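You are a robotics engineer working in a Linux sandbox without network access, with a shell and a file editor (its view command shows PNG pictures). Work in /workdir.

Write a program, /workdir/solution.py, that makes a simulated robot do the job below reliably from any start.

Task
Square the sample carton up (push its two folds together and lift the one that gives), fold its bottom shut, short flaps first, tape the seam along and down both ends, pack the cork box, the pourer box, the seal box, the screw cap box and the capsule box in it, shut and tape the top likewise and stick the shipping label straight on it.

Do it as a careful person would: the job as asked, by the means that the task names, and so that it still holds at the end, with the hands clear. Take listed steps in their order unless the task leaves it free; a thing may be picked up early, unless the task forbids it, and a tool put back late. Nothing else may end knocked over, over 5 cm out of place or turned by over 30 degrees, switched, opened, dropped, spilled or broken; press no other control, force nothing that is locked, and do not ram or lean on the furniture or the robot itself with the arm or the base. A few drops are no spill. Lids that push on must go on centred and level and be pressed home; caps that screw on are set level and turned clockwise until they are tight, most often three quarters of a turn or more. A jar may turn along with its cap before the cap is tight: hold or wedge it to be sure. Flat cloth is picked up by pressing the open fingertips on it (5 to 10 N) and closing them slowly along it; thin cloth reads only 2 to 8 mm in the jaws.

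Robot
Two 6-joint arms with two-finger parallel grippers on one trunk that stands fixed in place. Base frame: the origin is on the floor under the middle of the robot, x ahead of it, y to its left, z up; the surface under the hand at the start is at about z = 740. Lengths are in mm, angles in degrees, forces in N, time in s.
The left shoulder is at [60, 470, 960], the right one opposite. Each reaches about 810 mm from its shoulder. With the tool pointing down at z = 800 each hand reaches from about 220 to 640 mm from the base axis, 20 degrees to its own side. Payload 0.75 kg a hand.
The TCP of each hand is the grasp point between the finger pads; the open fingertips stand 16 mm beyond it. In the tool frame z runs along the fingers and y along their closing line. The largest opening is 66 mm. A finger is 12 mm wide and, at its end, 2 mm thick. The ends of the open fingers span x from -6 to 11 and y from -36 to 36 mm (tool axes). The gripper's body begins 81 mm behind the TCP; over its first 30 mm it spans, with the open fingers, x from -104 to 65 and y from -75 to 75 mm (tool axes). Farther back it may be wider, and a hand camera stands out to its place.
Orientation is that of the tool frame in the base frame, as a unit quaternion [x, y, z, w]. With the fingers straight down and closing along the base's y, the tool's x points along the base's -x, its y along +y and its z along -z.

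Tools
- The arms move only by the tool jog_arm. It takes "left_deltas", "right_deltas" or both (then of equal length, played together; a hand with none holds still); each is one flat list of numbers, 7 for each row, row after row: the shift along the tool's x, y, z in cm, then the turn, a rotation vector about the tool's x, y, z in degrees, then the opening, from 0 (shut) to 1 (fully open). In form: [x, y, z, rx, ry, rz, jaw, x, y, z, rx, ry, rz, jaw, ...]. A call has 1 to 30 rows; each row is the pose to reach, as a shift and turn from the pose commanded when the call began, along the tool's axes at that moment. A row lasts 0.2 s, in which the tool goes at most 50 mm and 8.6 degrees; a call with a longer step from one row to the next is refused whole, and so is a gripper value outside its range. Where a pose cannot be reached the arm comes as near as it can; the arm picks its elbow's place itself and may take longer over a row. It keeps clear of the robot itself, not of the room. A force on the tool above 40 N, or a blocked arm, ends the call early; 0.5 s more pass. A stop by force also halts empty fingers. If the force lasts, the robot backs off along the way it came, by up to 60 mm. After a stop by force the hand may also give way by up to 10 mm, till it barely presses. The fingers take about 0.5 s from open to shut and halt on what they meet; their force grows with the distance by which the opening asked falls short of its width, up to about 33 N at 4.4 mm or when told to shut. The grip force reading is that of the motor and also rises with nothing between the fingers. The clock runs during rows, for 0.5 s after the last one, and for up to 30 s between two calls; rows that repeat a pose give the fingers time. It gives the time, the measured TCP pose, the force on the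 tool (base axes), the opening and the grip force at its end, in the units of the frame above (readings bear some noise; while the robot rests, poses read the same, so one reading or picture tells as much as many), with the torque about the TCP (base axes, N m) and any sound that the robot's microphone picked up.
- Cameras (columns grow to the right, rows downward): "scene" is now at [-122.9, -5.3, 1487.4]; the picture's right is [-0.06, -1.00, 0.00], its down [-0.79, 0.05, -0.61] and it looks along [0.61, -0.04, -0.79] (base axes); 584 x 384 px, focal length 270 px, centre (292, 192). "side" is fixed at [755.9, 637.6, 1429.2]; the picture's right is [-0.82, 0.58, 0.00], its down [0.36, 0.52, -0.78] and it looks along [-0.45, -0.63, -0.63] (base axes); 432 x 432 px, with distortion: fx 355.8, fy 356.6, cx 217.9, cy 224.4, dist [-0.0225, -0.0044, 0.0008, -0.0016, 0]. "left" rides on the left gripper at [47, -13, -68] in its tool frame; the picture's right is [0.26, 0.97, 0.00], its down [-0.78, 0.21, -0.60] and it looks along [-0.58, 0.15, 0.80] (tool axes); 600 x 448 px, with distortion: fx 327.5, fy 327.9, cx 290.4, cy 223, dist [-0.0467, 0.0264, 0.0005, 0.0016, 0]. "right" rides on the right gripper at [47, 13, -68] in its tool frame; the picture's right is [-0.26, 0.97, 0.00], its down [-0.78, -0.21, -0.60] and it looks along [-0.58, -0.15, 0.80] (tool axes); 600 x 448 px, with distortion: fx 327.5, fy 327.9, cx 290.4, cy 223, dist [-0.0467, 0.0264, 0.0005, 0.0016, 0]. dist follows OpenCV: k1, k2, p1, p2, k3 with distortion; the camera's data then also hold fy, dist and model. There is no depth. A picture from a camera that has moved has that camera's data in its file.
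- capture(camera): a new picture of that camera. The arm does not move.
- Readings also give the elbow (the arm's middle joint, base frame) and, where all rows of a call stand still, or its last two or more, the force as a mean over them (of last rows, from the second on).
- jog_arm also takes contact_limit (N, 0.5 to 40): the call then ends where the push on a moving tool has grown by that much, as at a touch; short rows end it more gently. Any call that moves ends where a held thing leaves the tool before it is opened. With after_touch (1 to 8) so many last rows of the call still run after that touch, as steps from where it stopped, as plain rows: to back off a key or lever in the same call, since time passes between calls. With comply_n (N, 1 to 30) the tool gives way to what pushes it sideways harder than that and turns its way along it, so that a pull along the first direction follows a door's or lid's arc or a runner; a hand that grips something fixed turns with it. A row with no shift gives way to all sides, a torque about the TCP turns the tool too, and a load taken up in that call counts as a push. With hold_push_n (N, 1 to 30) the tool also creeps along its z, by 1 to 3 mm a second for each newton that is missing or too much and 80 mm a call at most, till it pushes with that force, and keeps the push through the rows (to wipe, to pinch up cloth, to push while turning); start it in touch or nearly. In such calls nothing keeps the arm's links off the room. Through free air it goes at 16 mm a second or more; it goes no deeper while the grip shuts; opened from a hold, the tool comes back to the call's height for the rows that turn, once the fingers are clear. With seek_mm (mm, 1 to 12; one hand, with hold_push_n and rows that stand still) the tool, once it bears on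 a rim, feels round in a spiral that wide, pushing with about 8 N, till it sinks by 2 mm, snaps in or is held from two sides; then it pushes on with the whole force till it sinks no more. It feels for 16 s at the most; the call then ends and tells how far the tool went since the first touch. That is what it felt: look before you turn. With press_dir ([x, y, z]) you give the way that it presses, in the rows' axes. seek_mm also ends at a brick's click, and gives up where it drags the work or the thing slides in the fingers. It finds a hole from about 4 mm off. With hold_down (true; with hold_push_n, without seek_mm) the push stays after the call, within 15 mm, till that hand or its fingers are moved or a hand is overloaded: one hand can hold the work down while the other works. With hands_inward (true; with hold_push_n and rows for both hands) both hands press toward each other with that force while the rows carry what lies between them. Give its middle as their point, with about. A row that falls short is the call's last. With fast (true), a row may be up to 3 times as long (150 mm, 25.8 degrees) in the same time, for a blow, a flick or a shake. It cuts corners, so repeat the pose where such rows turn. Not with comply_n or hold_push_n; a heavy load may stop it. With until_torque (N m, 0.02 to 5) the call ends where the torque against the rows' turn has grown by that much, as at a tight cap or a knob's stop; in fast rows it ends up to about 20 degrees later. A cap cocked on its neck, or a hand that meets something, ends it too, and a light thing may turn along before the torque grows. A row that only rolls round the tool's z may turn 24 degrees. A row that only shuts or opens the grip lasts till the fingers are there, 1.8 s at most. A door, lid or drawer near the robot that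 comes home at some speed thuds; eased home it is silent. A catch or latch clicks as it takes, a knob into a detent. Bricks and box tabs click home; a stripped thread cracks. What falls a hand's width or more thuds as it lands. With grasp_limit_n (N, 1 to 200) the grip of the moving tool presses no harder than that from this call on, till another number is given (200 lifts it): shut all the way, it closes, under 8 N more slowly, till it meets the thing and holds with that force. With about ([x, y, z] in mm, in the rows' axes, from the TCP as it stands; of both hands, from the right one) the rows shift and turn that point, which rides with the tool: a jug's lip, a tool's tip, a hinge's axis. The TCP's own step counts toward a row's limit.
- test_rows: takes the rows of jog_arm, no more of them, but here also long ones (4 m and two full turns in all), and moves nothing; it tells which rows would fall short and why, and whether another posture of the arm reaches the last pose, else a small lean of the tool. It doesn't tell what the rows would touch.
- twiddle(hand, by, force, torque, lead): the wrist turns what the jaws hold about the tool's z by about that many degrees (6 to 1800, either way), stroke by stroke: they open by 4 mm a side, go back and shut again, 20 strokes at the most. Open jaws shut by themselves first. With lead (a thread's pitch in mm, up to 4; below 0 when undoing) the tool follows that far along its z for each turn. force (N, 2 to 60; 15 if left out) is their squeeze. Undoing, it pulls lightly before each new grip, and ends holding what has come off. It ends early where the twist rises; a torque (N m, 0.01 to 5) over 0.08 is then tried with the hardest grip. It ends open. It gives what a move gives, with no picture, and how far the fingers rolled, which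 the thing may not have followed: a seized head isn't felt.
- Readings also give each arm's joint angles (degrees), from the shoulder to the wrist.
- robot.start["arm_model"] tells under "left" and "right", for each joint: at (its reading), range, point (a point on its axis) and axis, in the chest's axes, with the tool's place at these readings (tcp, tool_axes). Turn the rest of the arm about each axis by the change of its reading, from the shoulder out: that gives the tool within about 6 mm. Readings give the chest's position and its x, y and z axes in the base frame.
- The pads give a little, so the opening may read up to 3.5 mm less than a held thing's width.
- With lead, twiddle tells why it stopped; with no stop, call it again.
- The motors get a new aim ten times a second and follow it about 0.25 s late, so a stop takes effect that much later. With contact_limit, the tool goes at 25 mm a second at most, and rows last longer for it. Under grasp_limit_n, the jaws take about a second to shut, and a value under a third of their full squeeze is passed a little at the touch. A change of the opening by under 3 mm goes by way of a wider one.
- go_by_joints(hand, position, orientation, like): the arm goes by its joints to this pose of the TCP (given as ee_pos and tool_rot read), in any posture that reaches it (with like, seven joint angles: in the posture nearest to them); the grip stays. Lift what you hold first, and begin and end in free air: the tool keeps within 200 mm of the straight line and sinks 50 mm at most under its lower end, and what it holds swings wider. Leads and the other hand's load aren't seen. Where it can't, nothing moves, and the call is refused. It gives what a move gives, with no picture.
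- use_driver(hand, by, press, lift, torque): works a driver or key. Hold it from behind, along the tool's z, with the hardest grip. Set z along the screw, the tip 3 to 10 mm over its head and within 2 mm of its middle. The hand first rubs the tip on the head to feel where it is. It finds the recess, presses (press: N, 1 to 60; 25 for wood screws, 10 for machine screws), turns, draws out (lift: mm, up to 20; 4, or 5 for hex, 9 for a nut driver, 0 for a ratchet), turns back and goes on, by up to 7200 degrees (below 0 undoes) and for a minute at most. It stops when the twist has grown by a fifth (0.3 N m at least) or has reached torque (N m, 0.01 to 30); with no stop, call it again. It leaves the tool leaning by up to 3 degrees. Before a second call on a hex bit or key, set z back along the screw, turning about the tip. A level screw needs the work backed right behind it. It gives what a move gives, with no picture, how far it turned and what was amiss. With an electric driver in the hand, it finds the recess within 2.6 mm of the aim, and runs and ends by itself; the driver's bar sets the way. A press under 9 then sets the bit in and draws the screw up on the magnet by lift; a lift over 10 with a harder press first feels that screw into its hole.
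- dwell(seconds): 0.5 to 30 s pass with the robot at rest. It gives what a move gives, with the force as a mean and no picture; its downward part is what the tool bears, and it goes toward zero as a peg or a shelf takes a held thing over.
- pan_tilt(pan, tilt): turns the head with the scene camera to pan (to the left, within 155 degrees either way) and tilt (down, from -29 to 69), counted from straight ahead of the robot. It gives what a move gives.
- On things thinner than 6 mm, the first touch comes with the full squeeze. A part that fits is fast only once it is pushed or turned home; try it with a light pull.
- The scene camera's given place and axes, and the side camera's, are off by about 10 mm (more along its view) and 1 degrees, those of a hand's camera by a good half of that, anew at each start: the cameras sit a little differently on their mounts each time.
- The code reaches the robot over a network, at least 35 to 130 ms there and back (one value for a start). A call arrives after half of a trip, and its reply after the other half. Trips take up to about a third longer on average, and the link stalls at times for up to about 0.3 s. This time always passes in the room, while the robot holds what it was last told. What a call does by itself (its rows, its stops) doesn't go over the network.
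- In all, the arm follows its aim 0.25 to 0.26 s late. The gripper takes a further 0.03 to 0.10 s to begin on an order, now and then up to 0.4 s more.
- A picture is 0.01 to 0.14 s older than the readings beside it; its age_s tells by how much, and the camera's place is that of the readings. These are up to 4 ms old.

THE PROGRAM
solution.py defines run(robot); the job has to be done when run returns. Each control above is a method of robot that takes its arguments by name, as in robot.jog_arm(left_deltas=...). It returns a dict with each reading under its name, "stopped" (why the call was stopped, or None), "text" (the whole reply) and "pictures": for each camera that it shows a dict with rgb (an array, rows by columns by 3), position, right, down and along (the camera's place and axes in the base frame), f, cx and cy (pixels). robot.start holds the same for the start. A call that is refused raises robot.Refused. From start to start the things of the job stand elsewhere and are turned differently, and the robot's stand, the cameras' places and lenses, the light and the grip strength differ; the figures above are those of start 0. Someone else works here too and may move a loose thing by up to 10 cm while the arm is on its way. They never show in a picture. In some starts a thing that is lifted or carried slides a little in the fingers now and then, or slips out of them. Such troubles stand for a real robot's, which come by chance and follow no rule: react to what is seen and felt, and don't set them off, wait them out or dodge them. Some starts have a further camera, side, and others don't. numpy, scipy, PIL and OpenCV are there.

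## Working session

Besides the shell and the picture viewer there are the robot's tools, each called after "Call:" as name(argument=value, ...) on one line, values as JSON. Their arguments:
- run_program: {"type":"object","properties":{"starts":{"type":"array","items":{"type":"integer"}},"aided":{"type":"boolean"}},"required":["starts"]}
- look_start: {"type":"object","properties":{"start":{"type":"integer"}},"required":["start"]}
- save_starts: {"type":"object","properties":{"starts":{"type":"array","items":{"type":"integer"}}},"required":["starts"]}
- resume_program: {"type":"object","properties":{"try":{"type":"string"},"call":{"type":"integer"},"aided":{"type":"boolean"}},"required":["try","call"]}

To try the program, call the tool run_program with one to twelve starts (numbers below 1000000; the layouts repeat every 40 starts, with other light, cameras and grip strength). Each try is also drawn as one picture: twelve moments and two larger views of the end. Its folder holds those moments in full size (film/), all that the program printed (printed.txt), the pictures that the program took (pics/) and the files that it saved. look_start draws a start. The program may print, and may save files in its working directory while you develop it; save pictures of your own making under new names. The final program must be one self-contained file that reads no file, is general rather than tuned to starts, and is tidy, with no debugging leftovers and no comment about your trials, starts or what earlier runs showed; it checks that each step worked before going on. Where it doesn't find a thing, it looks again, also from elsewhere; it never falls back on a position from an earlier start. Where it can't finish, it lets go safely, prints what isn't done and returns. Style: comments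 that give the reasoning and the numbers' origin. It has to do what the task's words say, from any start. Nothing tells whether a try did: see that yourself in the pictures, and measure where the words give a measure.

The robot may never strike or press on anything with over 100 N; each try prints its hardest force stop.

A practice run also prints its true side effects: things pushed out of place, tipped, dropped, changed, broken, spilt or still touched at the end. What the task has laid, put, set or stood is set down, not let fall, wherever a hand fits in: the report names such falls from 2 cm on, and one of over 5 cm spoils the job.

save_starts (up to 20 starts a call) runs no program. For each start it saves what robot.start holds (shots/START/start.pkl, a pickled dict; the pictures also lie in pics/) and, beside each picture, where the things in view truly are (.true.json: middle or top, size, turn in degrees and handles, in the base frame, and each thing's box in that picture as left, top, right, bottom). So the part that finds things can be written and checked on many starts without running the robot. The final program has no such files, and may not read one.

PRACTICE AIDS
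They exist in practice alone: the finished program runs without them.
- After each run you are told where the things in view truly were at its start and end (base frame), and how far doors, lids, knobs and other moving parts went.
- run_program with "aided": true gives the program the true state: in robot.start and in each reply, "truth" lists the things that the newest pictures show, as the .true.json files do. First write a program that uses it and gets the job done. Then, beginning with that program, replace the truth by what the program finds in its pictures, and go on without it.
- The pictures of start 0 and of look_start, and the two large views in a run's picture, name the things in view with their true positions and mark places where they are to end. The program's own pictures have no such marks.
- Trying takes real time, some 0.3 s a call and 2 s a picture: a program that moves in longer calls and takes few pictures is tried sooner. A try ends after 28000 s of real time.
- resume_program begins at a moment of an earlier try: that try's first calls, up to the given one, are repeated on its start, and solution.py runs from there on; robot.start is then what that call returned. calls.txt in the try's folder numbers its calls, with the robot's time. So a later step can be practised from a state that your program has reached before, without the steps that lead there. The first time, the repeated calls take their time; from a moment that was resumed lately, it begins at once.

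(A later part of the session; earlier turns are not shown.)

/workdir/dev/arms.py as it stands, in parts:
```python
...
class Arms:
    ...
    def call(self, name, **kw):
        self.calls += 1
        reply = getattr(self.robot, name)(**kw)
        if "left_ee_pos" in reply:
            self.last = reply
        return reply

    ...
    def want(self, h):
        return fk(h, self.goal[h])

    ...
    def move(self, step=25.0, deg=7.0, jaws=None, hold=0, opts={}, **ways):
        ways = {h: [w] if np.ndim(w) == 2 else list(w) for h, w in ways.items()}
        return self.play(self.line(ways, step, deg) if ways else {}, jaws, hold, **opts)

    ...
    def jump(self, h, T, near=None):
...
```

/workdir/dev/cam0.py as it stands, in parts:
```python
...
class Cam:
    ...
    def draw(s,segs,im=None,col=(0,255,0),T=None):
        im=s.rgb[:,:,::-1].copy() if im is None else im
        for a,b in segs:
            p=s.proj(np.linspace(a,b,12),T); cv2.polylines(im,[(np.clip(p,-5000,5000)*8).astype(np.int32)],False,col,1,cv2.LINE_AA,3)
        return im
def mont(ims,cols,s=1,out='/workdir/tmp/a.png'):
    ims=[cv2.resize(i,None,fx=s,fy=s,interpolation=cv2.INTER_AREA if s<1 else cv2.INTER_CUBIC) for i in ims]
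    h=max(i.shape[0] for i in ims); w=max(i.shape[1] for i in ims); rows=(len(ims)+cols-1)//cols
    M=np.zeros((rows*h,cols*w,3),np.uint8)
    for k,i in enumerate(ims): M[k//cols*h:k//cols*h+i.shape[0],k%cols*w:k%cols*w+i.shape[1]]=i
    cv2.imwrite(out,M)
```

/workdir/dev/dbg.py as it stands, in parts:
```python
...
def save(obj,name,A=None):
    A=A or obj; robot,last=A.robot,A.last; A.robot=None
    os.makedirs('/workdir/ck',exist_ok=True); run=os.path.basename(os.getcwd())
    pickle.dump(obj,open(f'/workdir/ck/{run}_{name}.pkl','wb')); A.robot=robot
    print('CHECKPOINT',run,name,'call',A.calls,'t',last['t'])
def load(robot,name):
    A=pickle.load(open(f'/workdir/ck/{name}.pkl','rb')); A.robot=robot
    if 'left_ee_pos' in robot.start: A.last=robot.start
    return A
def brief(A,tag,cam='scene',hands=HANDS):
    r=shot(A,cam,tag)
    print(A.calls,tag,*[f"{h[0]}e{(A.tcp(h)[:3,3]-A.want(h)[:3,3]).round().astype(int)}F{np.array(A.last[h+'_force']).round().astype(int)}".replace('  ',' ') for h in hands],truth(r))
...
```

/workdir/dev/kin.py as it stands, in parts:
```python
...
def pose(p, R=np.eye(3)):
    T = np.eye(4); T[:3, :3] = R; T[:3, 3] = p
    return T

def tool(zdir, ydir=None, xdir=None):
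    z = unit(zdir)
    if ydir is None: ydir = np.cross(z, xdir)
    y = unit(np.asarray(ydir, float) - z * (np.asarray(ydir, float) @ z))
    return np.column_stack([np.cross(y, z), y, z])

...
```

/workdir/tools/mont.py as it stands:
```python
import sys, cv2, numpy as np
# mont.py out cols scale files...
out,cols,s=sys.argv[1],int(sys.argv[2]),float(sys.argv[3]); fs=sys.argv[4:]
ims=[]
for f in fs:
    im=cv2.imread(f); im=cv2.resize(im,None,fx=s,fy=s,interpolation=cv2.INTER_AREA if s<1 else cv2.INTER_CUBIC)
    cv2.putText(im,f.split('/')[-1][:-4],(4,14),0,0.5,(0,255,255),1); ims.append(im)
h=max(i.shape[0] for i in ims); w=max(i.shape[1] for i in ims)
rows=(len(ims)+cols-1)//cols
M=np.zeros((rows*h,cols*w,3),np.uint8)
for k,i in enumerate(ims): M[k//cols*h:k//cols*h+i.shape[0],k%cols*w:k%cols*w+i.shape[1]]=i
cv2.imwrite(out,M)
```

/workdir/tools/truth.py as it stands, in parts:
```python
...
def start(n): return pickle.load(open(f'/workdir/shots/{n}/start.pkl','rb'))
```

```bash
cd /workdir; cat dev/kin.py; cat dev/arms.py; cat dev/dbg.py; cat dev/cam0.py
```

```text
import numpy as np
from scipy.spatial.transform import Rotation as Rot

UP = np.array([0.0, 0.0, 1.0])
SHOULDER = {"left": np.array([60.0, 470.0, 960.0]), "right": np.array([60.0, -470.0, 960.0])}
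UPPER, FORE, HAND = 305.85, 300.0, 199.7
BEND = np.radians(11.23)
LOW = np.radians([-175, -104, 2, -175, -105, -175])
HIGH = np.radians([175, 70, 178, 175, 126, 175])
MIRROR = {"left": np.array([-1, 1, 1, -1, 1, -1]), "right": np.ones(6)}

def unit(v):
    v = np.asarray(v, float)
    return v / np.linalg.norm(v)

def turn(axis, deg):
    return Rot.from_rotvec(unit(axis) * np.radians(deg)).as_matrix()

def rx(a):
    c, s = np.cos(a), np.sin(a); return np.array([[1, 0, 0], [0, c, -s], [0, s, c]])
def ry(a):
    c, s = np.cos(a), np.sin(a); return np.array([[c, 0, s], [0, 1, 0], [-s, 0, c]])
def rz(a):
    c, s = np.cos(a), np.sin(a); return np.array([[c, -s, 0], [s, c, 0], [0, 0, 1]])

def pose(p, R=np.eye(3)):
    T = np.eye(4); T[:3, :3] = R; T[:3, 3] = p
    return T

def tool(zdir, ydir=None, xdir=None):
    z = unit(zdir)
    if ydir is None: ydir = np.cross(z, xdir)
    y = unit(np.asarray(ydir, float) - z * (np.asarray(ydir, float) @ z))
    return np.column_stack([np.cross(y, z), y, z])

LINK_TO_TOOL = np.array([[0, 0, 1.0], [0, 1.0, 0], [-1.0, 0, 0]])

def fk(hand, q, full=False):
    R1 = rz(q[0]); R2 = R1 @ ry(q[1])
    s = SHOULDER[hand]
    e = s + R2 @ np.array([np.sin(BEND), 0, np.cos(BEND)]) * UPPER
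    R3 = R2 @ ry(q[2] - np.pi / 2)
    w = e + R3[:, 0] * FORE
    R4 = R3 @ rx(q[3]); R5 = R4 @ ry(q[4]); R6 = R5 @ rx(q[5])
    T = pose(w + R6[:, 0] * HAND, R6 @ LINK_TO_TOOL)
    if not full: return T
    return T, np.array([s, s, e, w, w, w]), np.array([UP, R1[:, 1], R2[:, 1], R3[:, 0], R4[:, 1], R5[:, 0]])

def jac(hand, q):
    T, P, A = fk(hand, q, True)
    return np.vstack([np.cross(A, T[:3, 3] - P).T, A.T])

def ik_all(hand, T):
    w = T[:3, 3] - HAND * T[:3, 2] - SHOULDER[hand]
    q0 = np.arctan2(w[1], w[0]); r = np.hypot(w[0], w[1]); d = np.hypot(r, w[2])
    if d >= UPPER + FORE: return []
    a = np.arccos(np.clip((UPPER**2 + d * d - FORE**2) / (2 * UPPER * d), -1, 1))
    b = np.arccos(np.clip((UPPER**2 + FORE**2 - d * d) / (2 * UPPER * FORE), -1, 1))
    q1 = np.arctan2(r, w[2]) - a - BEND
    q2 = np.pi - b + BEND
    M = (rz(q0) @ ry(q1 + q2 - np.pi / 2)).T @ T[:3, :3] @ LINK_TO_TOOL.T
    out = []
    for s in (1, -1):
        q4 = s * np.arccos(np.clip(M[0, 0], -1, 1))
        q3 = np.arctan2(s * M[1, 0], -s * M[2, 0]); q5 = np.arctan2(s * M[0, 1], s * M[0, 2])
        out.append(np.array([q0, q1, q2, q3, q4, q5]))
    return out

def margin(q):
    return np.degrees(min((q - LOW).min(), (HIGH - q).min()))

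def ik(hand, T, near=None):
    sols = [q for q in ik_all(hand, T) if margin(q) > 0]
    if not sols: return None
    if near is None: return min(sols, key=lambda q: abs(q[3]))
    return min(sols, key=lambda q: np.abs(q - near).sum())

def q_of(hand, angles):
    return np.radians(np.delete(np.asarray(angles, float), 2)) * MIRROR[hand]

def angles_of(hand, q):
    return np.insert(np.degrees(q * MIRROR[hand]), 2, 0.0).tolist()

def gap(A, B):
    return np.linalg.norm(A[:3, 3] - B[:3, 3]), np.degrees(Rot.from_matrix(A[:3, :3].T @ B[:3, :3]).magnitude())

def blend(A, B, f):
    v = Rot.from_matrix(A[:3, :3].T @ B[:3, :3]).as_rotvec()
    return pose(A[:3, 3] + f * (B[:3, 3] - A[:3, 3]), A[:3, :3] @ Rot.from_rotvec(f * v).as_matrix())
from kin import *

HANDS = ("left", "right")
STIFF = np.array([90.0, 128.0, 90.0, 20.0, 25.0, 10.0])
RUB = np.radians([0.08, 0.23, 0.22, 0.12, 0.13, 0.12])

class Stuck(Exception):
    pass

def sag(hand, q):
    T, P, A = fk(hand, q, True)
    lever = lambda v, j: np.cross(v, UP) @ A[j]
    up, fore, z = unit(P[2] - P[0]), unit(P[3] - P[2]), T[:3, 2]
    return np.radians([0, 0.81 * lever(up, 1) + 0.72 * lever(fore, 1) + 0.14 * lever(z, 1),
                       0.33 * lever(fore, 2) + 0.15 * lever(z, 2), 0.5 * lever(z, 3), 0.2 * lever(z, 4), 0])

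class Arms:
    def __init__(self, robot):
        self.robot, self.last, self.calls = robot, robot.start, 0
        self.offset = {h: np.zeros(6) for h in HANDS}
        self.goal = {h: self.joints(h) for h in HANDS}
        self.sent = {h: fk(h, self.goal[h]) for h in HANDS}
        self.way = {h: np.zeros(6) for h in HANDS}
        self.trim = {h: np.zeros(6) for h in HANDS}
        self.load = {h: None for h in HANDS}
        self.jaw = {h: 1.0 for h in HANDS}

    def call(self, name, **kw):
        self.calls += 1
        reply = getattr(self.robot, name)(**kw)
        if "left_ee_pos" in reply:
            self.last = reply
        return reply

    def read_joints(self, h):
        q = q_of(h, self.last[h + "_joint angles"])
        err = np.r_[self.last[h + "_ee_pos"] - fk(h, q)[:3, 3], 0, 0, 0]
        J = jac(h, q) * np.array([1, 1, 1, 500, 500, 500])[:, None]
        return q + np.linalg.solve(J.T @ J + 2e4 * np.eye(6), J.T @ err)

    def joints(self, h):
        return self.read_joints(h) + self.offset[h]

    def tcp(self, h):
        return fk(h, self.joints(h))

    def want(self, h):
        return fk(h, self.goal[h])

    def opening(self, h):
        return self.last[h + "_opening"]

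    def command(self, h, q, way):
        bend = sag(h, q)
        if self.load[h] is not None:
            weight, at = self.load[h]
            force = np.array([0, 0, weight])
            bend = bend + jac(h, q).T @ np.r_[force, np.cross(fk(h, q)[:3, :3] @ at, force) / 1] * 1e-3 / STIFF * 0 + (
                jac(h, q)[:3].T @ force + jac(h, q)[3:].T @ np.cross(fk(h, q)[:3, :3] @ at, force)) * 1e-3 / STIFF
        return fk(h, q - self.offset[h] + self.trim[h] + bend + way * (RUB + 0.42 * np.abs(bend)))

    def play(self, paths, jaws=None, hold=0, **opts):
        """paths: hand -> list of true joint vectors, one per row."""
        jaws = jaws or {}
        n = max([len(p) for p in paths.values()] + [1]) + hold
        hands = [h for h in HANDS if h in paths or h in jaws]
        rows = {h: [] for h in hands}
        prev = {h: (self.goal[h], self.way[h], self.sent[h]) for h in hands}
        for i in range(n):
            new = {}
            for h in hands:
                path = paths.get(h) or [self.goal[h]]
                q = path[min(i, len(path) - 1)]
                way = np.clip(prev[h][1] + (q - prev[h][0]) / np.radians(0.12), -1, 1)
                new[h] = (q, way, self.command(h, q, way))
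            parts = max(int(np.ceil(max(d / 48, a / 8.3, 1e-6))) for d, a in (gap(prev[h][2], new[h][2]) for h in hands))
            for h in hands:
                jaw = jaws.get(h, self.jaw[h])
                jaw = jaw if np.isscalar(jaw) else jaw[min(i, len(jaw) - 1)]
                for k in range(1, parts + 1):
                    f = k / parts
                    rows[h].append((prev[h][0] + f * (new[h][0] - prev[h][0]), new[h][1], blend(prev[h][2], new[h][2], f), jaw))
            prev = new
        for a in range(0, len(rows[hands[0]]), 30):
            kw = {}
            for h in hands:
                base, flat = np.linalg.inv(self.sent[h]), []
                for _, _, T, jaw in rows[h][a:a + 30]:
                    D = base @ T
                    flat += [*(D[:3, 3] / 10), *np.degrees(Rot.from_matrix(D[:3, :3]).as_rotvec()), jaw]
                kw[h + "_deltas"] = [float(x) for x in flat]
            reply = self.call("jog_arm", **kw, **opts)
            for h in hands:
                self.goal[h], self.way[h], self.sent[h], self.jaw[h] = rows[h][a:a + 30][-1]
            self.report(reply)
            if reply["stopped"]:
                for h in hands:
                    self.goal[h], self.sent[h] = self.joints(h), fk(h, self.read_joints(h))
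                return reply["stopped"]

    def report(self, reply):
        extra = [l for l in reply["text"].split("\n") if not l.startswith(("t:", "left_", "left joints", "right_", "right joints", "chest", "head"))]
        if extra or reply["stopped"]:
            print("call", self.calls, reply["stopped"], extra)

    def line(self, ways, step=25.0, deg=7.0):
        """ways: hand -> list of poses (equal lengths)."""
        paths = {h: [] for h in ways}
        prev = {h: self.want(h) for h in ways}
        q = {h: self.goal[h] for h in ways}
        for i in range(len(next(iter(ways.values())))):
            n = max(int(np.ceil(max(d / step, a / deg, 1e-3))) for d, a in (gap(prev[h], ways[h][i]) for h in ways))
            for h in ways:
                for k in range(1, n + 1):
                    T = blend(prev[h], ways[h][i], k / n)
                    nxt = ik(h, T, q[h])
                    if nxt is None or np.abs(nxt - q[h]).max() > 0.7:
                        raise Stuck(f"the {h} hand cannot reach {T[:3, 3].round()} {np.degrees(q[h]).round()}")
                    q[h] = nxt
                    paths[h].append(nxt)
                prev[h] = ways[h][i]
        return paths

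    def move(self, step=25.0, deg=7.0, jaws=None, hold=0, opts={}, **ways):
        ways = {h: [w] if np.ndim(w) == 2 else list(w) for h, w in ways.items()}
        return self.play(self.line(ways, step, deg) if ways else {}, jaws, hold, **opts)

    def grip(self, hold=3, opts={}, **jaws):
        return self.play({}, jaws, hold, **opts)

    def jump(self, h, T, near=None):
        q = ik(h, T, near)
        if q is None:
            raise Stuck(f"the {h} hand cannot reach {T[:3, 3].round()}")
        way = np.sign(q - self.goal[h])
        C = self.command(h, q, way)
        self.call("go_by_joints", hand=h, position=C[:3, 3].tolist(), like=angles_of(h, q - self.offset[h]),
                  orientation=Rot.from_matrix(C[:3, :3]).as_quat().tolist())
        self.goal[h], self.way[h], self.sent[h] = q, way, C

    def settle(self, *hands, tol=1.0):
        for _ in range(3):
            off = [h for h in hands if gap(self.tcp(h), self.want(h))[0] > tol]
            if not off:
                return
            for h in off:
                self.trim[h] = self.trim[h] + 0.8 * (self.goal[h] - self.joints(h))
            self.play({h: [self.goal[h]] for h in off}, hold=1)
"""development helpers: logging, checkpoints"""
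import pickle, glob, os, time
from arms import *
np.set_printoptions(precision=1,suppress=True,linewidth=220)
CAL={8:{'right':([2.34,.14,-.35,-6.02,-.03,-.72],[1.65,3.24,.13,-.08,-.03,-.7]),'left':([.84,-.35,.45,-3.26,-1.66,.11],[.02,6.62,-6.75,-.18,-.38,.11])}}
LOG=[]
def hard_cal(A,n):
    for h in HANDS: A.offset[h]=np.radians(CAL[n][h][0]); A.goal[h]=A.joints(h)
def shot(A,cam,tag=''):
    r=A.call('capture',camera=cam); p=r['pictures'][cam]
    LOG.append(dict(n=A.calls,tag=tag,cam=cam,pic=p,q={h:A.joints(h) for h in HANDS},truth=r.get('truth'),op={h:A.opening(h) for h in HANDS}))
    pickle.dump(LOG,open('log.pkl','wb'))
    return r
def show(A,tag,hands=HANDS):
    print(A.calls,tag,*[f"{h[0]} {A.tcp(h)[:3,3]} err {A.tcp(h)[:3,3]-A.want(h)[:3,3]} {gap(A.tcp(h),A.want(h))[1]:.1f}d F {np.array(A.last[h+'_force'])} op {A.opening(h)};" for h in hands])
def truth(r,short=True):
    out=[]
    for t in r.get('truth') or []:
        n=t['name']
        if n=='sample carton': out.insert(0,f"C {t['centre']} yaw {t['yaw']} tilt {t['tilt']}")
        elif 'now' in t: out.append(''.join(w[0] for w in n.split()[2:])+f"={t['now']:.0f}")
        elif not short and 'centre' in t: out.append(f"{n} {t['centre']} {t['yaw']} {t.get('tilt')}")
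    return ' '.join(out)
def look(A,tag,cams=('side',),short=True):
    for c in cams: r=shot(A,c,tag); print(A.calls,tag,c,truth(r,short))
def save(obj,name,A=None):
    A=A or obj; robot,last=A.robot,A.last; A.robot=None
    os.makedirs('/workdir/ck',exist_ok=True); run=os.path.basename(os.getcwd())
    pickle.dump(obj,open(f'/workdir/ck/{run}_{name}.pkl','wb')); A.robot=robot
    print('CHECKPOINT',run,name,'call',A.calls,'t',last['t'])
def load(robot,name):
    A=pickle.load(open(f'/workdir/ck/{name}.pkl','rb')); A.robot=robot
    if 'left_ee_pos' in robot.start: A.last=robot.start
    return A
def brief(A,tag,cam='scene',hands=HANDS):
    r=shot(A,cam,tag)
    print(A.calls,tag,*[f"{h[0]}e{(A.tcp(h)[:3,3]-A.want(h)[:3,3]).round().astype(int)}F{np.array(A.last[h+'_force']).round().astype(int)}".replace('  ',' ') for h in hands],truth(r))
def carton(r):
    for t in r['truth']:
        if t['name']=='sample carton': return t
def angle(r,names=('left wall','right wall')):
    for t in r['truth']:
        if t['name'] in ['sample carton '+n for n in names]: return t['now']
import cv2
from kin import *
class Cam:
    def __init__(s,p,T=None):
        s.rgb=p['rgb']; s.K=np.array([[p['f'],0,p['cx']],[0,p.get('fy',p['f']),p['cy']],[0,0,1.]]); s.d=np.array(p.get('dist',[0]*5),float)
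        R=Rot.from_matrix(np.column_stack([p['right'],p['down'],p['along']])).as_matrix()
        s.T=pose(p['position'],R) if T is None else T
    def proj(s,P,T=None):
        T=s.T if T is None else T
        c=(np.asarray(P,float)-T[:3,3])@T[:3,:3]; z=np.maximum(c[...,2],1e-3); x=c[...,0]/z; y=c[...,1]/z; r=np.minimum(x*x+y*y,2.5)
        k1,k2,p1,p2,k3=s.d; g=1+r*(k1+r*(k2+r*k3))
        return np.stack([s.K[0,0]*(x*g+2*p1*x*y+p2*(r+2*x*x))+s.K[0,2],s.K[1,1]*(y*g+p1*(r+2*y*y)+2*p2*x*y)+s.K[1,2]],-1)
    def rays(s,px,T=None):
        T=s.T if T is None else T
        n=cv2.undistortPoints(np.asarray(px,float).reshape(-1,1,2),s.K,s.d).reshape(-1,2)
        return np.column_stack([n,np.ones(len(n))])@T[:3,:3].T
    def onz(s,px,z,T=None):
        T=s.T if T is None else T
        r=s.rays(px,T); return T[:3,3]+r*((z-T[2,3])/r[:,2])[:,None]
    def draw(s,segs,im=None,col=(0,255,0),T=None):
        im=s.rgb[:,:,::-1].copy() if im is None else im
        for a,b in segs:
            p=s.proj(np.linspace(a,b,12),T); cv2.polylines(im,[(np.clip(p,-5000,5000)*8).astype(np.int32)],False,col,1,cv2.LINE_AA,3)
        return im
def mont(ims,cols,s=1,out='/workdir/tmp/a.png'):
    ims=[cv2.resize(i,None,fx=s,fy=s,interpolation=cv2.INTER_AREA if s<1 else cv2.INTER_CUBIC) for i in ims]
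    h=max(i.shape[0] for i in ims); w=max(i.shape[1] for i in ims); rows=(len(ims)+cols-1)//cols
    M=np.zeros((rows*h,cols*w,3),np.uint8)
    for k,i in enumerate(ims): M[k//cols*h:k//cols*h+i.shape[0],k%cols*w:k%cols*w+i.shape[1]]=i
    cv2.imwrite(out,M)
```

```bash
cd /workdir; ls start0/pics shots/8 shots/8/pics runs/010_start8 runs/010_start8/pics; cat tools/last.sh tools/vw.py tools/truth.py; cat runs/010_start8/printed.txt | tail -30; cat runs/010_start8/calls.txt | tail -10
```

```text
runs/010_start8:
calls.txt
film
film.png
log.pkl
pics
printed.txt
solution.py

runs/010_start8/pics:
000_left.json
000_left.png
000_right.json
000_right.png
000_scene.json
000_scene.png
000_side.json
000_side.png
010_side.json
010_side.png
012_side.json
012_side.png
014_side.json
014_side.png
018_side.json
018_side.png
023_side.json
023_side.png
026_side.json
026_side.png
028_side.json
028_side.png

shots/8:
pics
start.pkl

shots/8/pics:
000_left.json
000_left.png
000_left.true.json
000_right.json
000_right.png
000_right.true.json
000_scene.json
000_scene.png
000_scene.true.json
000_side.json
000_side.png
000_side.true.json

start0/pics:
000_left.json
000_left.png
000_right.json
000_right.png
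000_scene.json
000_scene.png
000_side.json
000_side.png
#!/bin/bash
# last.sh [cols] [scale] [from] [to]: montage of the newest run's pictures (after the start's)
R=$(ls -d /workdir/runs/* | tail -1)
python3 /workdir/tools/mont.py /workdir/tmp/a.png ${1:-4} ${2:-0.7} $(ls $R/pics/*.png | grep -v /000_ | sed -n "${3:-1},${4:-99}p")
import sys,pickle; sys.path[:0]=['/workdir/dev']
from cam0 import *
from dbg import CAL
def camof(d,n=8):
    c=Cam(d['pic']); h=d['cam']
    if h in('left','right'):
        off,m=CAL[n][h]; M=np.linalg.inv(fk(h,d['q'][h]-np.radians(off)))@c.T
        c.T=fk(h,d['q'][h])@pose(m[:3],Rot.from_rotvec(np.radians(m[3:])).as_matrix())@M
    return c
def rectify(c,O,ex,ey,xr,yr,s=3,grid=20):
    X,Y=np.meshgrid(np.arange(xr[0],xr[1],1/s),np.arange(yr[0],yr[1],1/s)); p=c.proj(O+X[...,None]*ex+Y[...,None]*ey).astype(np.float32)
    im=cv2.remap(np.ascontiguousarray(c.rgb[:,:,::-1]),p[...,0],p[...,1],cv2.INTER_CUBIC); im=(255*(im/255.)**0.7).astype(np.uint8); g=im.copy()
    for x in range(int(np.ceil(xr[0]/grid))*grid,xr[1],grid): cv2.line(g,(int((x-xr[0])*s),0),(int((x-xr[0])*s),5000),(0,255,0),1); cv2.putText(im,str(x),(int((x-xr[0])*s)+1,12),0,0.38,(0,0,255),1)
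    for y in range(int(np.ceil(yr[0]/grid))*grid,yr[1],grid): cv2.line(g,(0,int((y-yr[0])*s)),(5000,int((y-yr[0])*s)),(0,255,0),1); cv2.putText(im,str(y),(0,int((y-yr[0])*s)-2),0,0.38,(0,0,255),1)
    return cv2.addWeighted(im,0.75,g,0.25,0)
import json,glob,pickle
def load(n):
    seen={}
    for f in sorted(glob.glob(f'/workdir/shots/{n}/pics/*.true.json')):
        for t in json.load(open(f))['things']:
            t=dict(t); t.pop('box',None); seen[t['name']]=t
    return seen
def start(n): return pickle.load(open(f'/workdir/shots/{n}/start.pkl','rb'))
z [420.5 -40.4 742.1   1. ] [ 419.6 -455.6  747.9    1. ]
8 15 le[11 10 2]F[-10 17  7] re[ 1 -14  0]F[ 5 -9 0] C [448.0, -161.0, 743.0] yaw -90.0 tilt 0 lw=2 lbf=0 rbf=-0 bw=178 fbf=0 bbf=0 ltf=0
10 32 le[25 20 4]F[-4 17 7] re[ 4 -31 -1]F[ 5 -16 -6] C [452.0, -162.0, 743.0] yaw -90.0 tilt 0 lw=2 lbf=0 rbf=-0 bw=178 fbf=-0 bbf=0 ltf=0
12 lift le[25 20 4]F[-6 20 13] re[ 4 -31 -1]F[ 4 -16 -5] C [452.0, -162.0, 748.0] yaw -90.0 tilt 3 lw=2 lbf=0 rbf=-0 bw=178 fbf=-0 bbf=0 ltf=0
z [420.4 -34.9 742.5   1. ] [ 420.5 -450.6  751.3    1. ]
20 15 le[11 10 2]F[-10 18  7] re[ 1 -14  0]F[ 5 -8 0] C [449.0, -156.0, 742.0] yaw -91.0 tilt 0 lw=2 lbf=0 rbf=-0 bw=178 fbf=0 bbf=0 ltf=0
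22 32 le[24 20 4]F[-11 25 12] re[ 4 -31 -1]F[ 4 -16 -1] C [452.0, -157.0, 742.0] yaw -91.0 tilt 0 lw=2 lbf=0 rbf=-0 bw=178 fbf=0 bbf=0 ltf=0
24 lift le[24 20 4]F[-9 23 12] re[ 5 -29  0]F[ 4 -15 -5] C [452.0, -157.0, 742.0] yaw -91.0 tilt 0 lw=9 lbf=0 rbf=-0 bw=171 fbf=0 bbf=0 ltf=0
CHECKPOINT 010_start8 end call 24 t 26.2
15 17.8 s capture
16 18.6 s jog_arm
17 20.0 s jog_arm
18 21.3 s jog_arm
19 22.7 s jog_arm
20 22.8 s capture
21 24.4 s jog_arm
22 24.5 s capture
23 26.2 s jog_arm
24 26.2 s capture
```

View /workdir/start0/pics/000_scene.png

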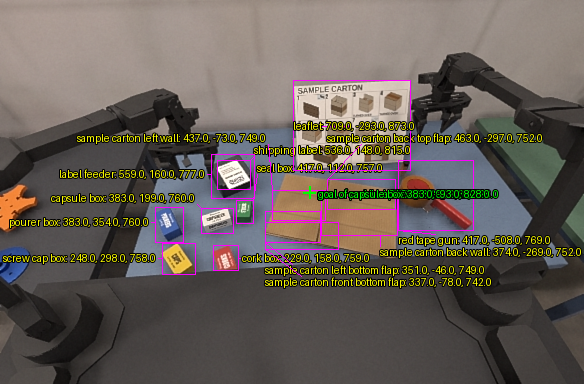

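View /workdir/start0/pics/000_side.png

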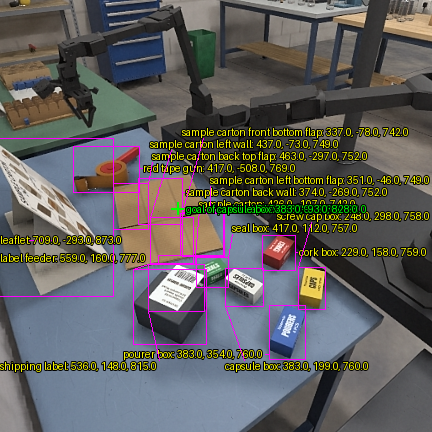

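```bash
cd /workdir; cat > solution.py <<'E'
import sys; sys.path.insert(0,'/workdir/dev')
from dbg import *
def run(robot):
    A=load(robot,'010_start8_end'); A.calls=24
    O=np.array([450,-160,740.]); yaw=-91
    W=lambda u,v,z: O+rz(np.radians(yaw))@[u,v,z]
    tip=lambda p,R,y=0: pose(np.array(p)-16*R[:,2]-y*R[:,1],R)
    RR=lambda t: tool([0.25,np.sin(np.radians(t)),-np.cos(np.radians(t))],[0,1,0]); RL=tool([0.2,-0.38,-1],[1,0.0,0])
    R=RR(30)
    for th,ov,dz in ((20,22,0),(30,14,-3),(45,4,-8),(60,0,-14),(75,-2,-20),(90,-4,-25),(97,-4,-25)):
        t=np.radians(th)
        k=ov/32
        A.move(right=tip(W(120+170*np.cos(t)-ov,-25,4+170*np.sin(t)+dz),R),left=tip(W(-124+21*k,-25-19*k,2-4*max(k,0.3)),RL),step=10); brief(A,th,'side')
    save(A,'up')
    A.move(right=tip(W(190,-25,150),R),step=10); brief(A,'rel','side')
    A.call('dwell',seconds=3); brief(A,'3s','side')
    A.call('dwell',seconds=10); brief(A,'10s','scene')
    save(A,'end')
E
```

```text
(no output)
```

Call:
resume_program(try="010_start8", call=24, aided=true)

```text
start 8: the program ran to its end; ended at 53 s after 20 calls; force stops 0; side effects: none; picture: runs/011_start8/film.png
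truly, at the start (base frame, mm): sample carton middle [445.0, -165.0, 742.0], turned -90.0 degrees; cork box middle [326.0, 32.0, 759.0], turned -162.0 degrees; sample carton inside top [400.0, -165.0, 828.0], turned -90.0 degrees; pourer box middle [420.0, 50.0, 760.0], turned -93.0 degrees; seal box middle [342.0, 160.0, 757.0], turned -141.0 degrees; screw cap box middle [372.0, 253.0, 758.0], turned -11.0 degrees; capsule box middle [498.0, 204.0, 760.0], turned -21.0 degrees; shipping label middle [605.0, 60.0, 815.0], turned -90.0 degrees; sample carton left bottom flap middle [355.0, -130.0, 749.0], turned to 0.0 degrees (shut 90.0, open 0.0); sample carton front bottom flap middle [351.0, -165.0, 742.0], turned to 0.0 degrees (shut 90.0, open 0.0); sample carton left wall middle [445.0, -130.0, 749.0], turned to 2.0 degrees (shut 90.0, open 0.0); sample carton left top flap middle [535.0, -130.0, 749.0], turned to 0.0 degrees (shut 90.0, open 0.0); sample carton back bottom flap middle [351.0, -335.0, 752.0], turned to 0.0 degrees (shut 90.0, open 0.0); sample carton front top flap middle [539.0, -165.0, 742.0], turned to 0.0 degrees (shut 90.0, open 0.0); sample carton back wall middle [445.0, -335.0, 752.0], turned to 178.0 degrees (shut 90.0, open 0.0); sample carton right bottom flap middle [355.0, -370.0, 745.0], turned to -0.0 degrees (shut 90.0, open 0.0)
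truly, at the end (base frame, mm): sample carton middle [478.0, -130.0, 742.0], turned -95.0 degrees; cork box middle [326.0, 32.0, 759.0], turned -162.0 degrees; sample carton inside top [434.0, -126.0, 828.0], turned -95.0 degrees; pourer box middle [428.0, 79.0, 760.0], turned -89.0 degrees; seal box middle [342.0, 160.0, 757.0], turned -141.0 degrees; screw cap box middle [372.0, 253.0, 758.0], turned -11.0 degrees; capsule box middle [498.0, 204.0, 760.0], turned -21.0 degrees; shipping label middle [605.0, 60.0, 815.0], turned -90.0 degrees; sample carton left wall middle [481.0, -92.0, 768.0], turned to 15.4 degrees (shut 90.0, open 0.0); sample carton left bottom flap middle [392.0, -84.0, 768.0], turned to 0.7 degrees (shut 90.0, open 0.0); sample carton front bottom flap middle [385.0, -122.0, 742.0], turned to 0.1 degrees (shut 90.0, open 0.0); sample carton back wall middle [464.0, -293.0, 791.0], turned to 164.6 degrees (shut 90.0, open 0.0); sample carton back bottom flap middle [371.0, -286.0, 791.0], turned to 0.0 degrees (shut 90.0, open 0.0); sample carton right bottom flap middle [372.0, -324.0, 764.0], turned to -0.0 degrees (shut 90.0, open 0.0); sample carton right wall middle [461.0, -332.0, 764.0], turned to 15.4 degrees (shut 90.0, open 0.0); sample carton left top flap middle [571.0, -99.0, 768.0], turned to 0.0 degrees (shut 90.0, open 0.0)
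truly, parts that move: sample carton left bottom flap turns from 90 (shut) to 0 (open) degrees: 0 at the start, 0 to 5.5 on the way, 0.7 at the end; sample carton front bottom flap turns from 90 (shut) to 0 (open) degrees: 0 at the start, -0.1 to 0.1 on the way, 0.1 at the end; sample carton left wall turns from 90 (shut) to 0 (open) degrees: 2 at the start, 2 to 66.6 on the way, 15.4 at the end; sample carton left top flap turns from 90 (shut) to 0 (open) degrees: 0 at the start, 0 to 0 on the way, 0 at the end; sample carton back bottom flap turns from 90 (shut) to 0 (open) degrees: 0 at the start, 0 to 0 on the way, 0 at the end; sample carton front top flap turns from 90 (shut) to 0 (open) degrees: 0 at the start, 0 to 0 on the way, 0 at the end; sample carton back wall turns from 90 (shut) to 0 (open) degrees: 178 at the start, 113.4 to 178 on the way, 164.6 at the end; sample carton right bottom flap turns from 90 (shut) to 0 (open) degrees: -0 at the start, -0 to -0 on the way, -0 at the end
26 20 le[12 13 2]F[-11 20 10] re[ 3 -23 -1]F[ 0 -11 -4] C [452.0, -158.0, 742.0] yaw -91.0 tilt 0 lw=19 lbf=0 rbf=-0 bw=161 fbf=0 bbf=0 ltf=0
28 30 le[13 12 1]F[ 7 -7 -2] re[ 1 -13  1]F[-1 -5 -5] C [455.0, -155.0, 742.0] yaw -92.0 tilt 0 lw=28 lbf=0 rbf=-0 bw=152 fbf=0 bbf=0 ltf=0 btf=0
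30 45 le[7 5 1]F[ 10 -11 -4] re[ 1 -10  0]F[ 1 -3 -4] C [455.0, -155.0, 742.0] yaw -92.0 tilt 0 lw=41 lbf=0 rbf=-0 bw=139 fbf=0 bbf=0 ltf=0 btf=0
32 60 le[5 5 1]F[ 10 -10 -3] re[ 5 -13  4]F[-2 -7 0] C [457.0, -153.0, 742.0] yaw -92.0 tilt 0 lw=53 lbf=0 rbf=-0 bw=127 fbf=0 bbf=0 ltf=0 btf=0
34 75 le[9 8 1]F[ 8 -8 -4] re[ 10 -15 13]F[-3 -9 11] C [462.0, -149.0, 743.0] yaw -91.0 tilt 0 lw=66 lbf=0 rw=66 rbf=-0 bw=114 fbf=0 bbf=0 ltf=0
36 90 le[21 19 1]F[ 6 2 -4] re[ 25 -44 13]F[ -8 -23 18] C [477.0, -137.0, 743.0] yaw -91.0 tilt 0 lw=67 lbf=6 rw=67 rbf=-0 bw=113 fbf=-0 bbf=0 ltf=0
call 37 stopped in row 3 (right hand): the arm was blocked (hand on something outside); the commanded pose is now the measured one ['stops so far: 1', 'stopped in row 3 (right hand): the arm was blocked (hand on something outside); the commanded pose is now the measured one']
38 97 le[0 0 0]F[ 4 -4 0] re[0 0 0]F[ 6 1 -2] C [486.0, -129.0, 743.0] yaw -91.0 tilt 0 lw=64 lbf=1 rw=64 rbf=-0 bw=116 fbf=-0 bbf=0 ltf=0
CHECKPOINT 011_start8 up call 38 t 36.8
call 39 None ['stops so far: 1']
40 rel le[0 0 0]F[ 3 -3 1] re[-2 3 7]F[ 8 1 -2] C [478.0, -130.0, 742.0] yaw -95.0 tilt 0 lw=15 lbf=1 bw=165 fbf=0 bbf=0 rw=15 ltf=0 rbf=-0
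42 3s le[0 0 0]F[ 2 -3 -1] re[-2 3 7]F[ 6 0 -3] C [478.0, -130.0, 742.0] yaw -95.0 tilt 0 lw=15 lbf=1 bw=165 bbf=0 fbf=0 rw=15 rbf=-0 ltf=0
44 10s le[-2 -1 0]F[-5 6 2] re[-3 3 7]F[ 3 1 -3] C [478.0, -130.0, 742.0] yaw -95.0 tilt 0 lw=15 lbf=1 fbf=0 bw=165 bbf=0 rbf=-0 rw=15 ltf=0
CHECKPOINT 011_start8 end call 44 t 53.0
```

```bash
cd /workdir; tools/last.sh 4 0.8 1 8
```

```text
(no output)
```

View /workdir/tmp/a.png

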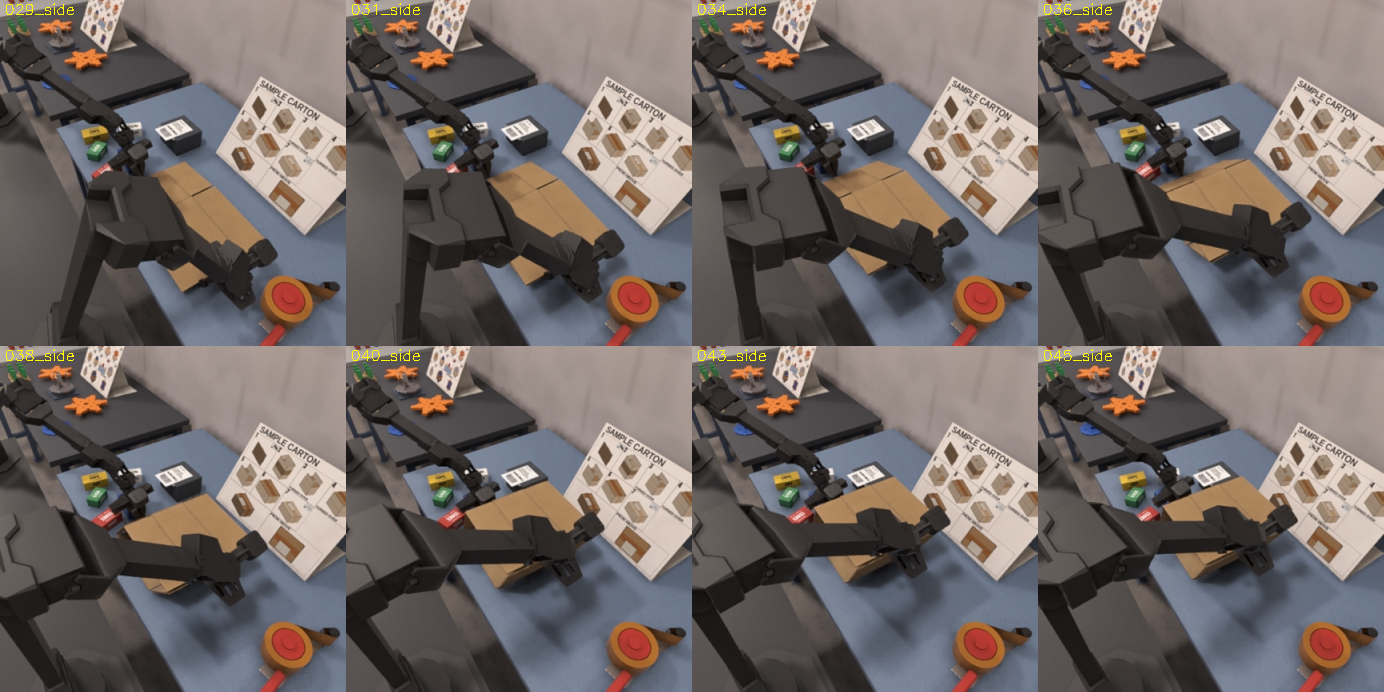

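```bash
cd /workdir; cat > solution.py <<'E'
import sys; sys.path.insert(0,'/workdir/dev')
from dbg import *
def run(robot):
    A=load(robot,'011_start8_end'); A.calls=44
    A.report=lambda r: print(r['stopped']) if r['stopped'] else None
    O=np.array([478,-130,740.]); yaw=-95
    W=lambda u,v,z: O+rz(np.radians(yaw))@[u,v,z]
    tip=lambda p,R,y=0: pose(np.array(p)-16*R[:,2]-y*R[:,1],R)
    RR=lambda t: tool([0.25,np.sin(np.radians(t)),-np.cos(np.radians(t))],[0,1,0]); R=RR(30)
    A.move(left=pose(A.want('left')[:3,3]+[-10,20,150],A.want('left')[:3,:3]))
    RL=tool([0.85,-0.3,-1],[0,1,0])
    A.jump('left',tip(W(20,-170,110),RL))
    A.move(left=tip(W(20,-150,16),RL),right=tip(W(320,-25,150),R))
    A.move(left=tip(W(20,-120,14),RL),right=tip(W(310,-25,20),R),step=15)
    A.move(left=tip(W(20,-120,-8),RL),step=8); brief(A,'pin','side')
    def P(th,r):
        t=np.radians(th); return tip(W(120+r*np.cos(t)+5*np.sin(t),-25,4+r*np.sin(t)-5*np.cos(t)),R)
    def Q(th):
        t=np.radians(th); return tip(W(120+170*np.cos(t)-4,-25,4+170*np.sin(t)-22),R)
    A.move(right=[tip(W(280,-25,20),R)]+[Q(t) for t in (25,35,45,55)],step=10); brief(A,'55','side')
    A.move(right=[P(t,150) for t in (65,75,90)],step=10); brief(A,'90','side')
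    A.call('dwell',seconds=5)
    A.move(right=[Q(t) for t in (70,55,40,25)]+[tip(W(310,-25,40),R)],step=15); brief(A,'rel','side')
    A.move(right=[Q(t) for t in (25,35,45,55)]+[P(t,150) for t in (65,75,90,100,115)],step=15); brief(A,'115','side')
    A.move(right=[P(t,150) for t in (100,85)]+[Q(t) for t in (70,55,40,25)]+[tip(W(310,-25,40),R)],step=15); brief(A,'rel','side')
    A.move(right=[Q(t) for t in (25,35,45,55)]+[P(t,150) for t in (65,75,90,100,115,125,135)],step=15); brief(A,'135','side')
    save(A,'135')
    A.move(right=[P(t,150) for t in (120,100,85)]+[Q(t) for t in (70,55,40,25)],step=15); brief(A,'rel','side')
    save(A,'end')
E
```

```text
(no output)
```

Call:
resume_program(try="011_start8", call=44, aided=true)

```text
start 8: the program crashed; ended at 62 s after 4 calls; force stops 0; side effects: sample carton left bottom is still touched; picture: runs/012_start8/film.png
truly, at the start (base frame, mm): sample carton middle [445.0, -165.0, 742.0], turned -90.0 degrees; cork box middle [326.0, 32.0, 759.0], turned -162.0 degrees; sample carton inside top [400.0, -165.0, 828.0], turned -90.0 degrees; pourer box middle [420.0, 50.0, 760.0], turned -93.0 degrees; seal box middle [342.0, 160.0, 757.0], turned -141.0 degrees; screw cap box middle [372.0, 253.0, 758.0], turned -11.0 degrees; capsule box middle [498.0, 204.0, 760.0], turned -21.0 degrees; shipping label middle [605.0, 60.0, 815.0], turned -90.0 degrees; sample carton left bottom flap middle [355.0, -130.0, 749.0], turned to 0.0 degrees (shut 90.0, open 0.0); sample carton front bottom flap middle [351.0, -165.0, 742.0], turned to 0.0 degrees (shut 90.0, open 0.0); sample carton left wall middle [445.0, -130.0, 749.0], turned to 2.0 degrees (shut 90.0, open 0.0); sample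 carton left top flap middle [535.0, -130.0, 749.0], turned to 0.0 degrees (shut 90.0, open 0.0); sample carton back bottom flap middle [351.0, -335.0, 752.0], turned to 0.0 degrees (shut 90.0, open 0.0); sample carton front top flap middle [539.0, -165.0, 742.0], turned to 0.0 degrees (shut 90.0, open 0.0); sample carton back wall middle [445.0, -335.0, 752.0], turned to 178.0 degrees (shut 90.0, open 0.0); sample carton right bottom flap middle [355.0, -370.0, 745.0], turned to -0.0 degrees (shut 90.0, open 0.0)
truly, at the end (base frame, mm): sample carton middle [479.0, -131.0, 742.0], turned -95.0 degrees; cork box middle [326.0, 32.0, 759.0], turned -162.0 degrees; sample carton inside top [435.0, -127.0, 828.0], turned -95.0 degrees; pourer box middle [428.0, 79.0, 760.0], turned -89.0 degrees; seal box middle [342.0, 160.0, 757.0], turned -141.0 degrees; screw cap box middle [372.0, 253.0, 758.0], turned -11.0 degrees; capsule box middle [498.0, 204.0, 760.0], turned -21.0 degrees; shipping label middle [605.0, 60.0, 815.0], turned -90.0 degrees; sample carton front bottom flap middle [386.0, -122.0, 742.0], turned to 0.1 degrees (shut 90.0, open 0.0); sample carton left bottom flap middle [393.0, -84.0, 767.0], turned to 0.7 degrees (shut 90.0, open 0.0); sample carton right wall middle [461.0, -332.0, 764.0], turned to 15.3 degrees (shut 90.0, open 0.0); sample carton right bottom flap middle [372.0, -324.0, 764.0], turned to -0.0 degrees (shut 90.0, open 0.0); sample carton left wall middle [482.0, -92.0, 768.0], turned to 15.3 degrees (shut 90.0, open 0.0); sample carton back wall middle [465.0, -294.0, 791.0], turned to 164.7 degrees (shut 90.0, open 0.0); sample carton back bottom flap middle [371.0, -286.0, 791.0], turned to 0.0 degrees (shut 90.0, open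 0.0); red tape gun middle [474.0, -606.0, 769.0], turned 10.0 degrees
truly, parts that move: sample carton left bottom flap turns from 90 (shut) to 0 (open) degrees: 0 at the start, 0 to 5.5 on the way, 0.7 at the end; sample carton front bottom flap turns from 90 (shut) to 0 (open) degrees: 0 at the start, -0.1 to 0.1 on the way, 0.1 at the end; sample carton left wall turns from 90 (shut) to 0 (open) degrees: 2 at the start, 2 to 66.6 on the way, 15.3 at the end; sample carton left top flap turns from 90 (shut) to 0 (open) degrees: 0 at the start, 0 to 0 on the way, 0 at the end; sample carton back bottom flap turns from 90 (shut) to 0 (open) degrees: 0 at the start, 0 to 0 on the way, 0 at the end; sample carton front top flap turns from 90 (shut) to 0 (open) degrees: 0 at the start, 0 to 0 on the way, 0 at the end; sample carton back wall turns from 90 (shut) to 0 (open) degrees: 178 at the start, 113.4 to 178 on the way, 164.7 at the end; sample carton right bottom flap turns from 90 (shut) to 0 (open) degrees: -0 at the start, -0 to -0 on the way, -0 at the end
Traceback (most recent call last):
  File "solution.py", line 15, in run
    A.move(left=tip(W(20,-120,-8),RL),step=8); brief(A,'pin','side')
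    ~~~~~~^^^^^^^^^^^^^^^^^^^^^^^^^^^^^^^^^^^
  File "/workdir/dev/arms.py", line 126, in move
    return self.play(self.line(ways, step, deg) if ways else {}, jaws, hold, **opts)
                     ~~~~~~~~~^^^^^^^^^^^^^^^^^
  File "/workdir/dev/arms.py", line 118, in line
    raise Stuck(f"the {h} hand cannot reach {T[:3, 3].round()} {np.degrees(q[h]).round()}")
arms.Stuck: the left hand cannot reach [ 347. -136.  751.] [-74.  70.  40.  44.  52. -92.]
```

```bash
cd /workdir; tools/last.sh 4 0.8 1 8
```

```text
(no output)
```

View /workdir/tmp/a.png

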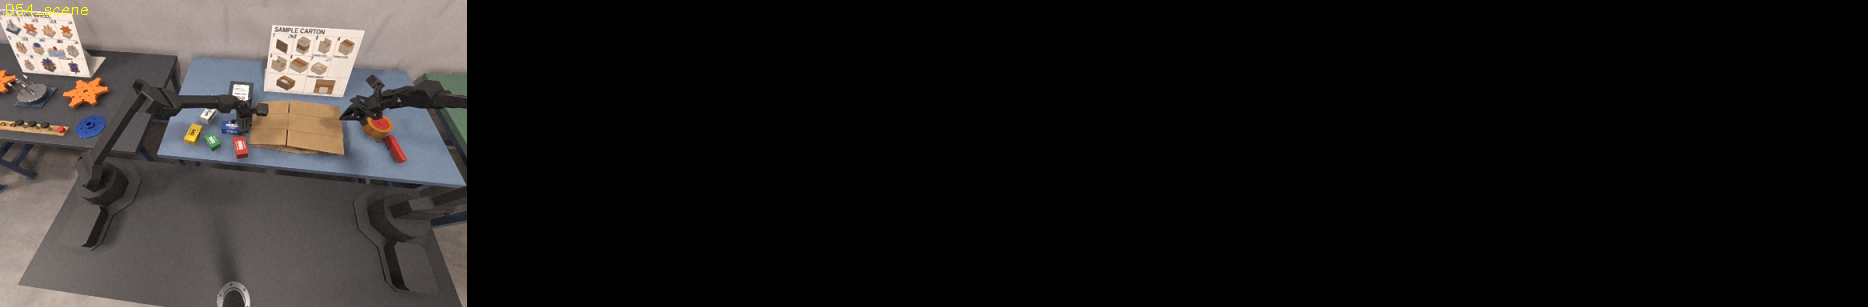

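```bash
cd /workdir; cat > tmp/edges.py <<'E'
import sys; sys.path[:0]=['/workdir/dev','/workdir/tools']
from cam0 import *
from truth import *
ims=[]
for n in (0,3,8,15):
    s=start(n)
    for k in ('scene','side'):
        if k not in s['pictures']: continue
        c=Cam(s['pictures'][k]); im=(255*(c.rgb[:,:,::-1]/255.)**0.6).astype(np.uint8).copy()
        im=c.draw([([x,-700,833],[x,700,833]) for x in (100,150,200,250)],im,(0,255,0))
        im=c.draw([([x,-700,740],[x,700,740]) for x in (100,200)],im,(0,0,255))
        ims.append(im)
mont(ims,3,1)
E
python3 tmp/edges.py
```

```text
(no output)
```

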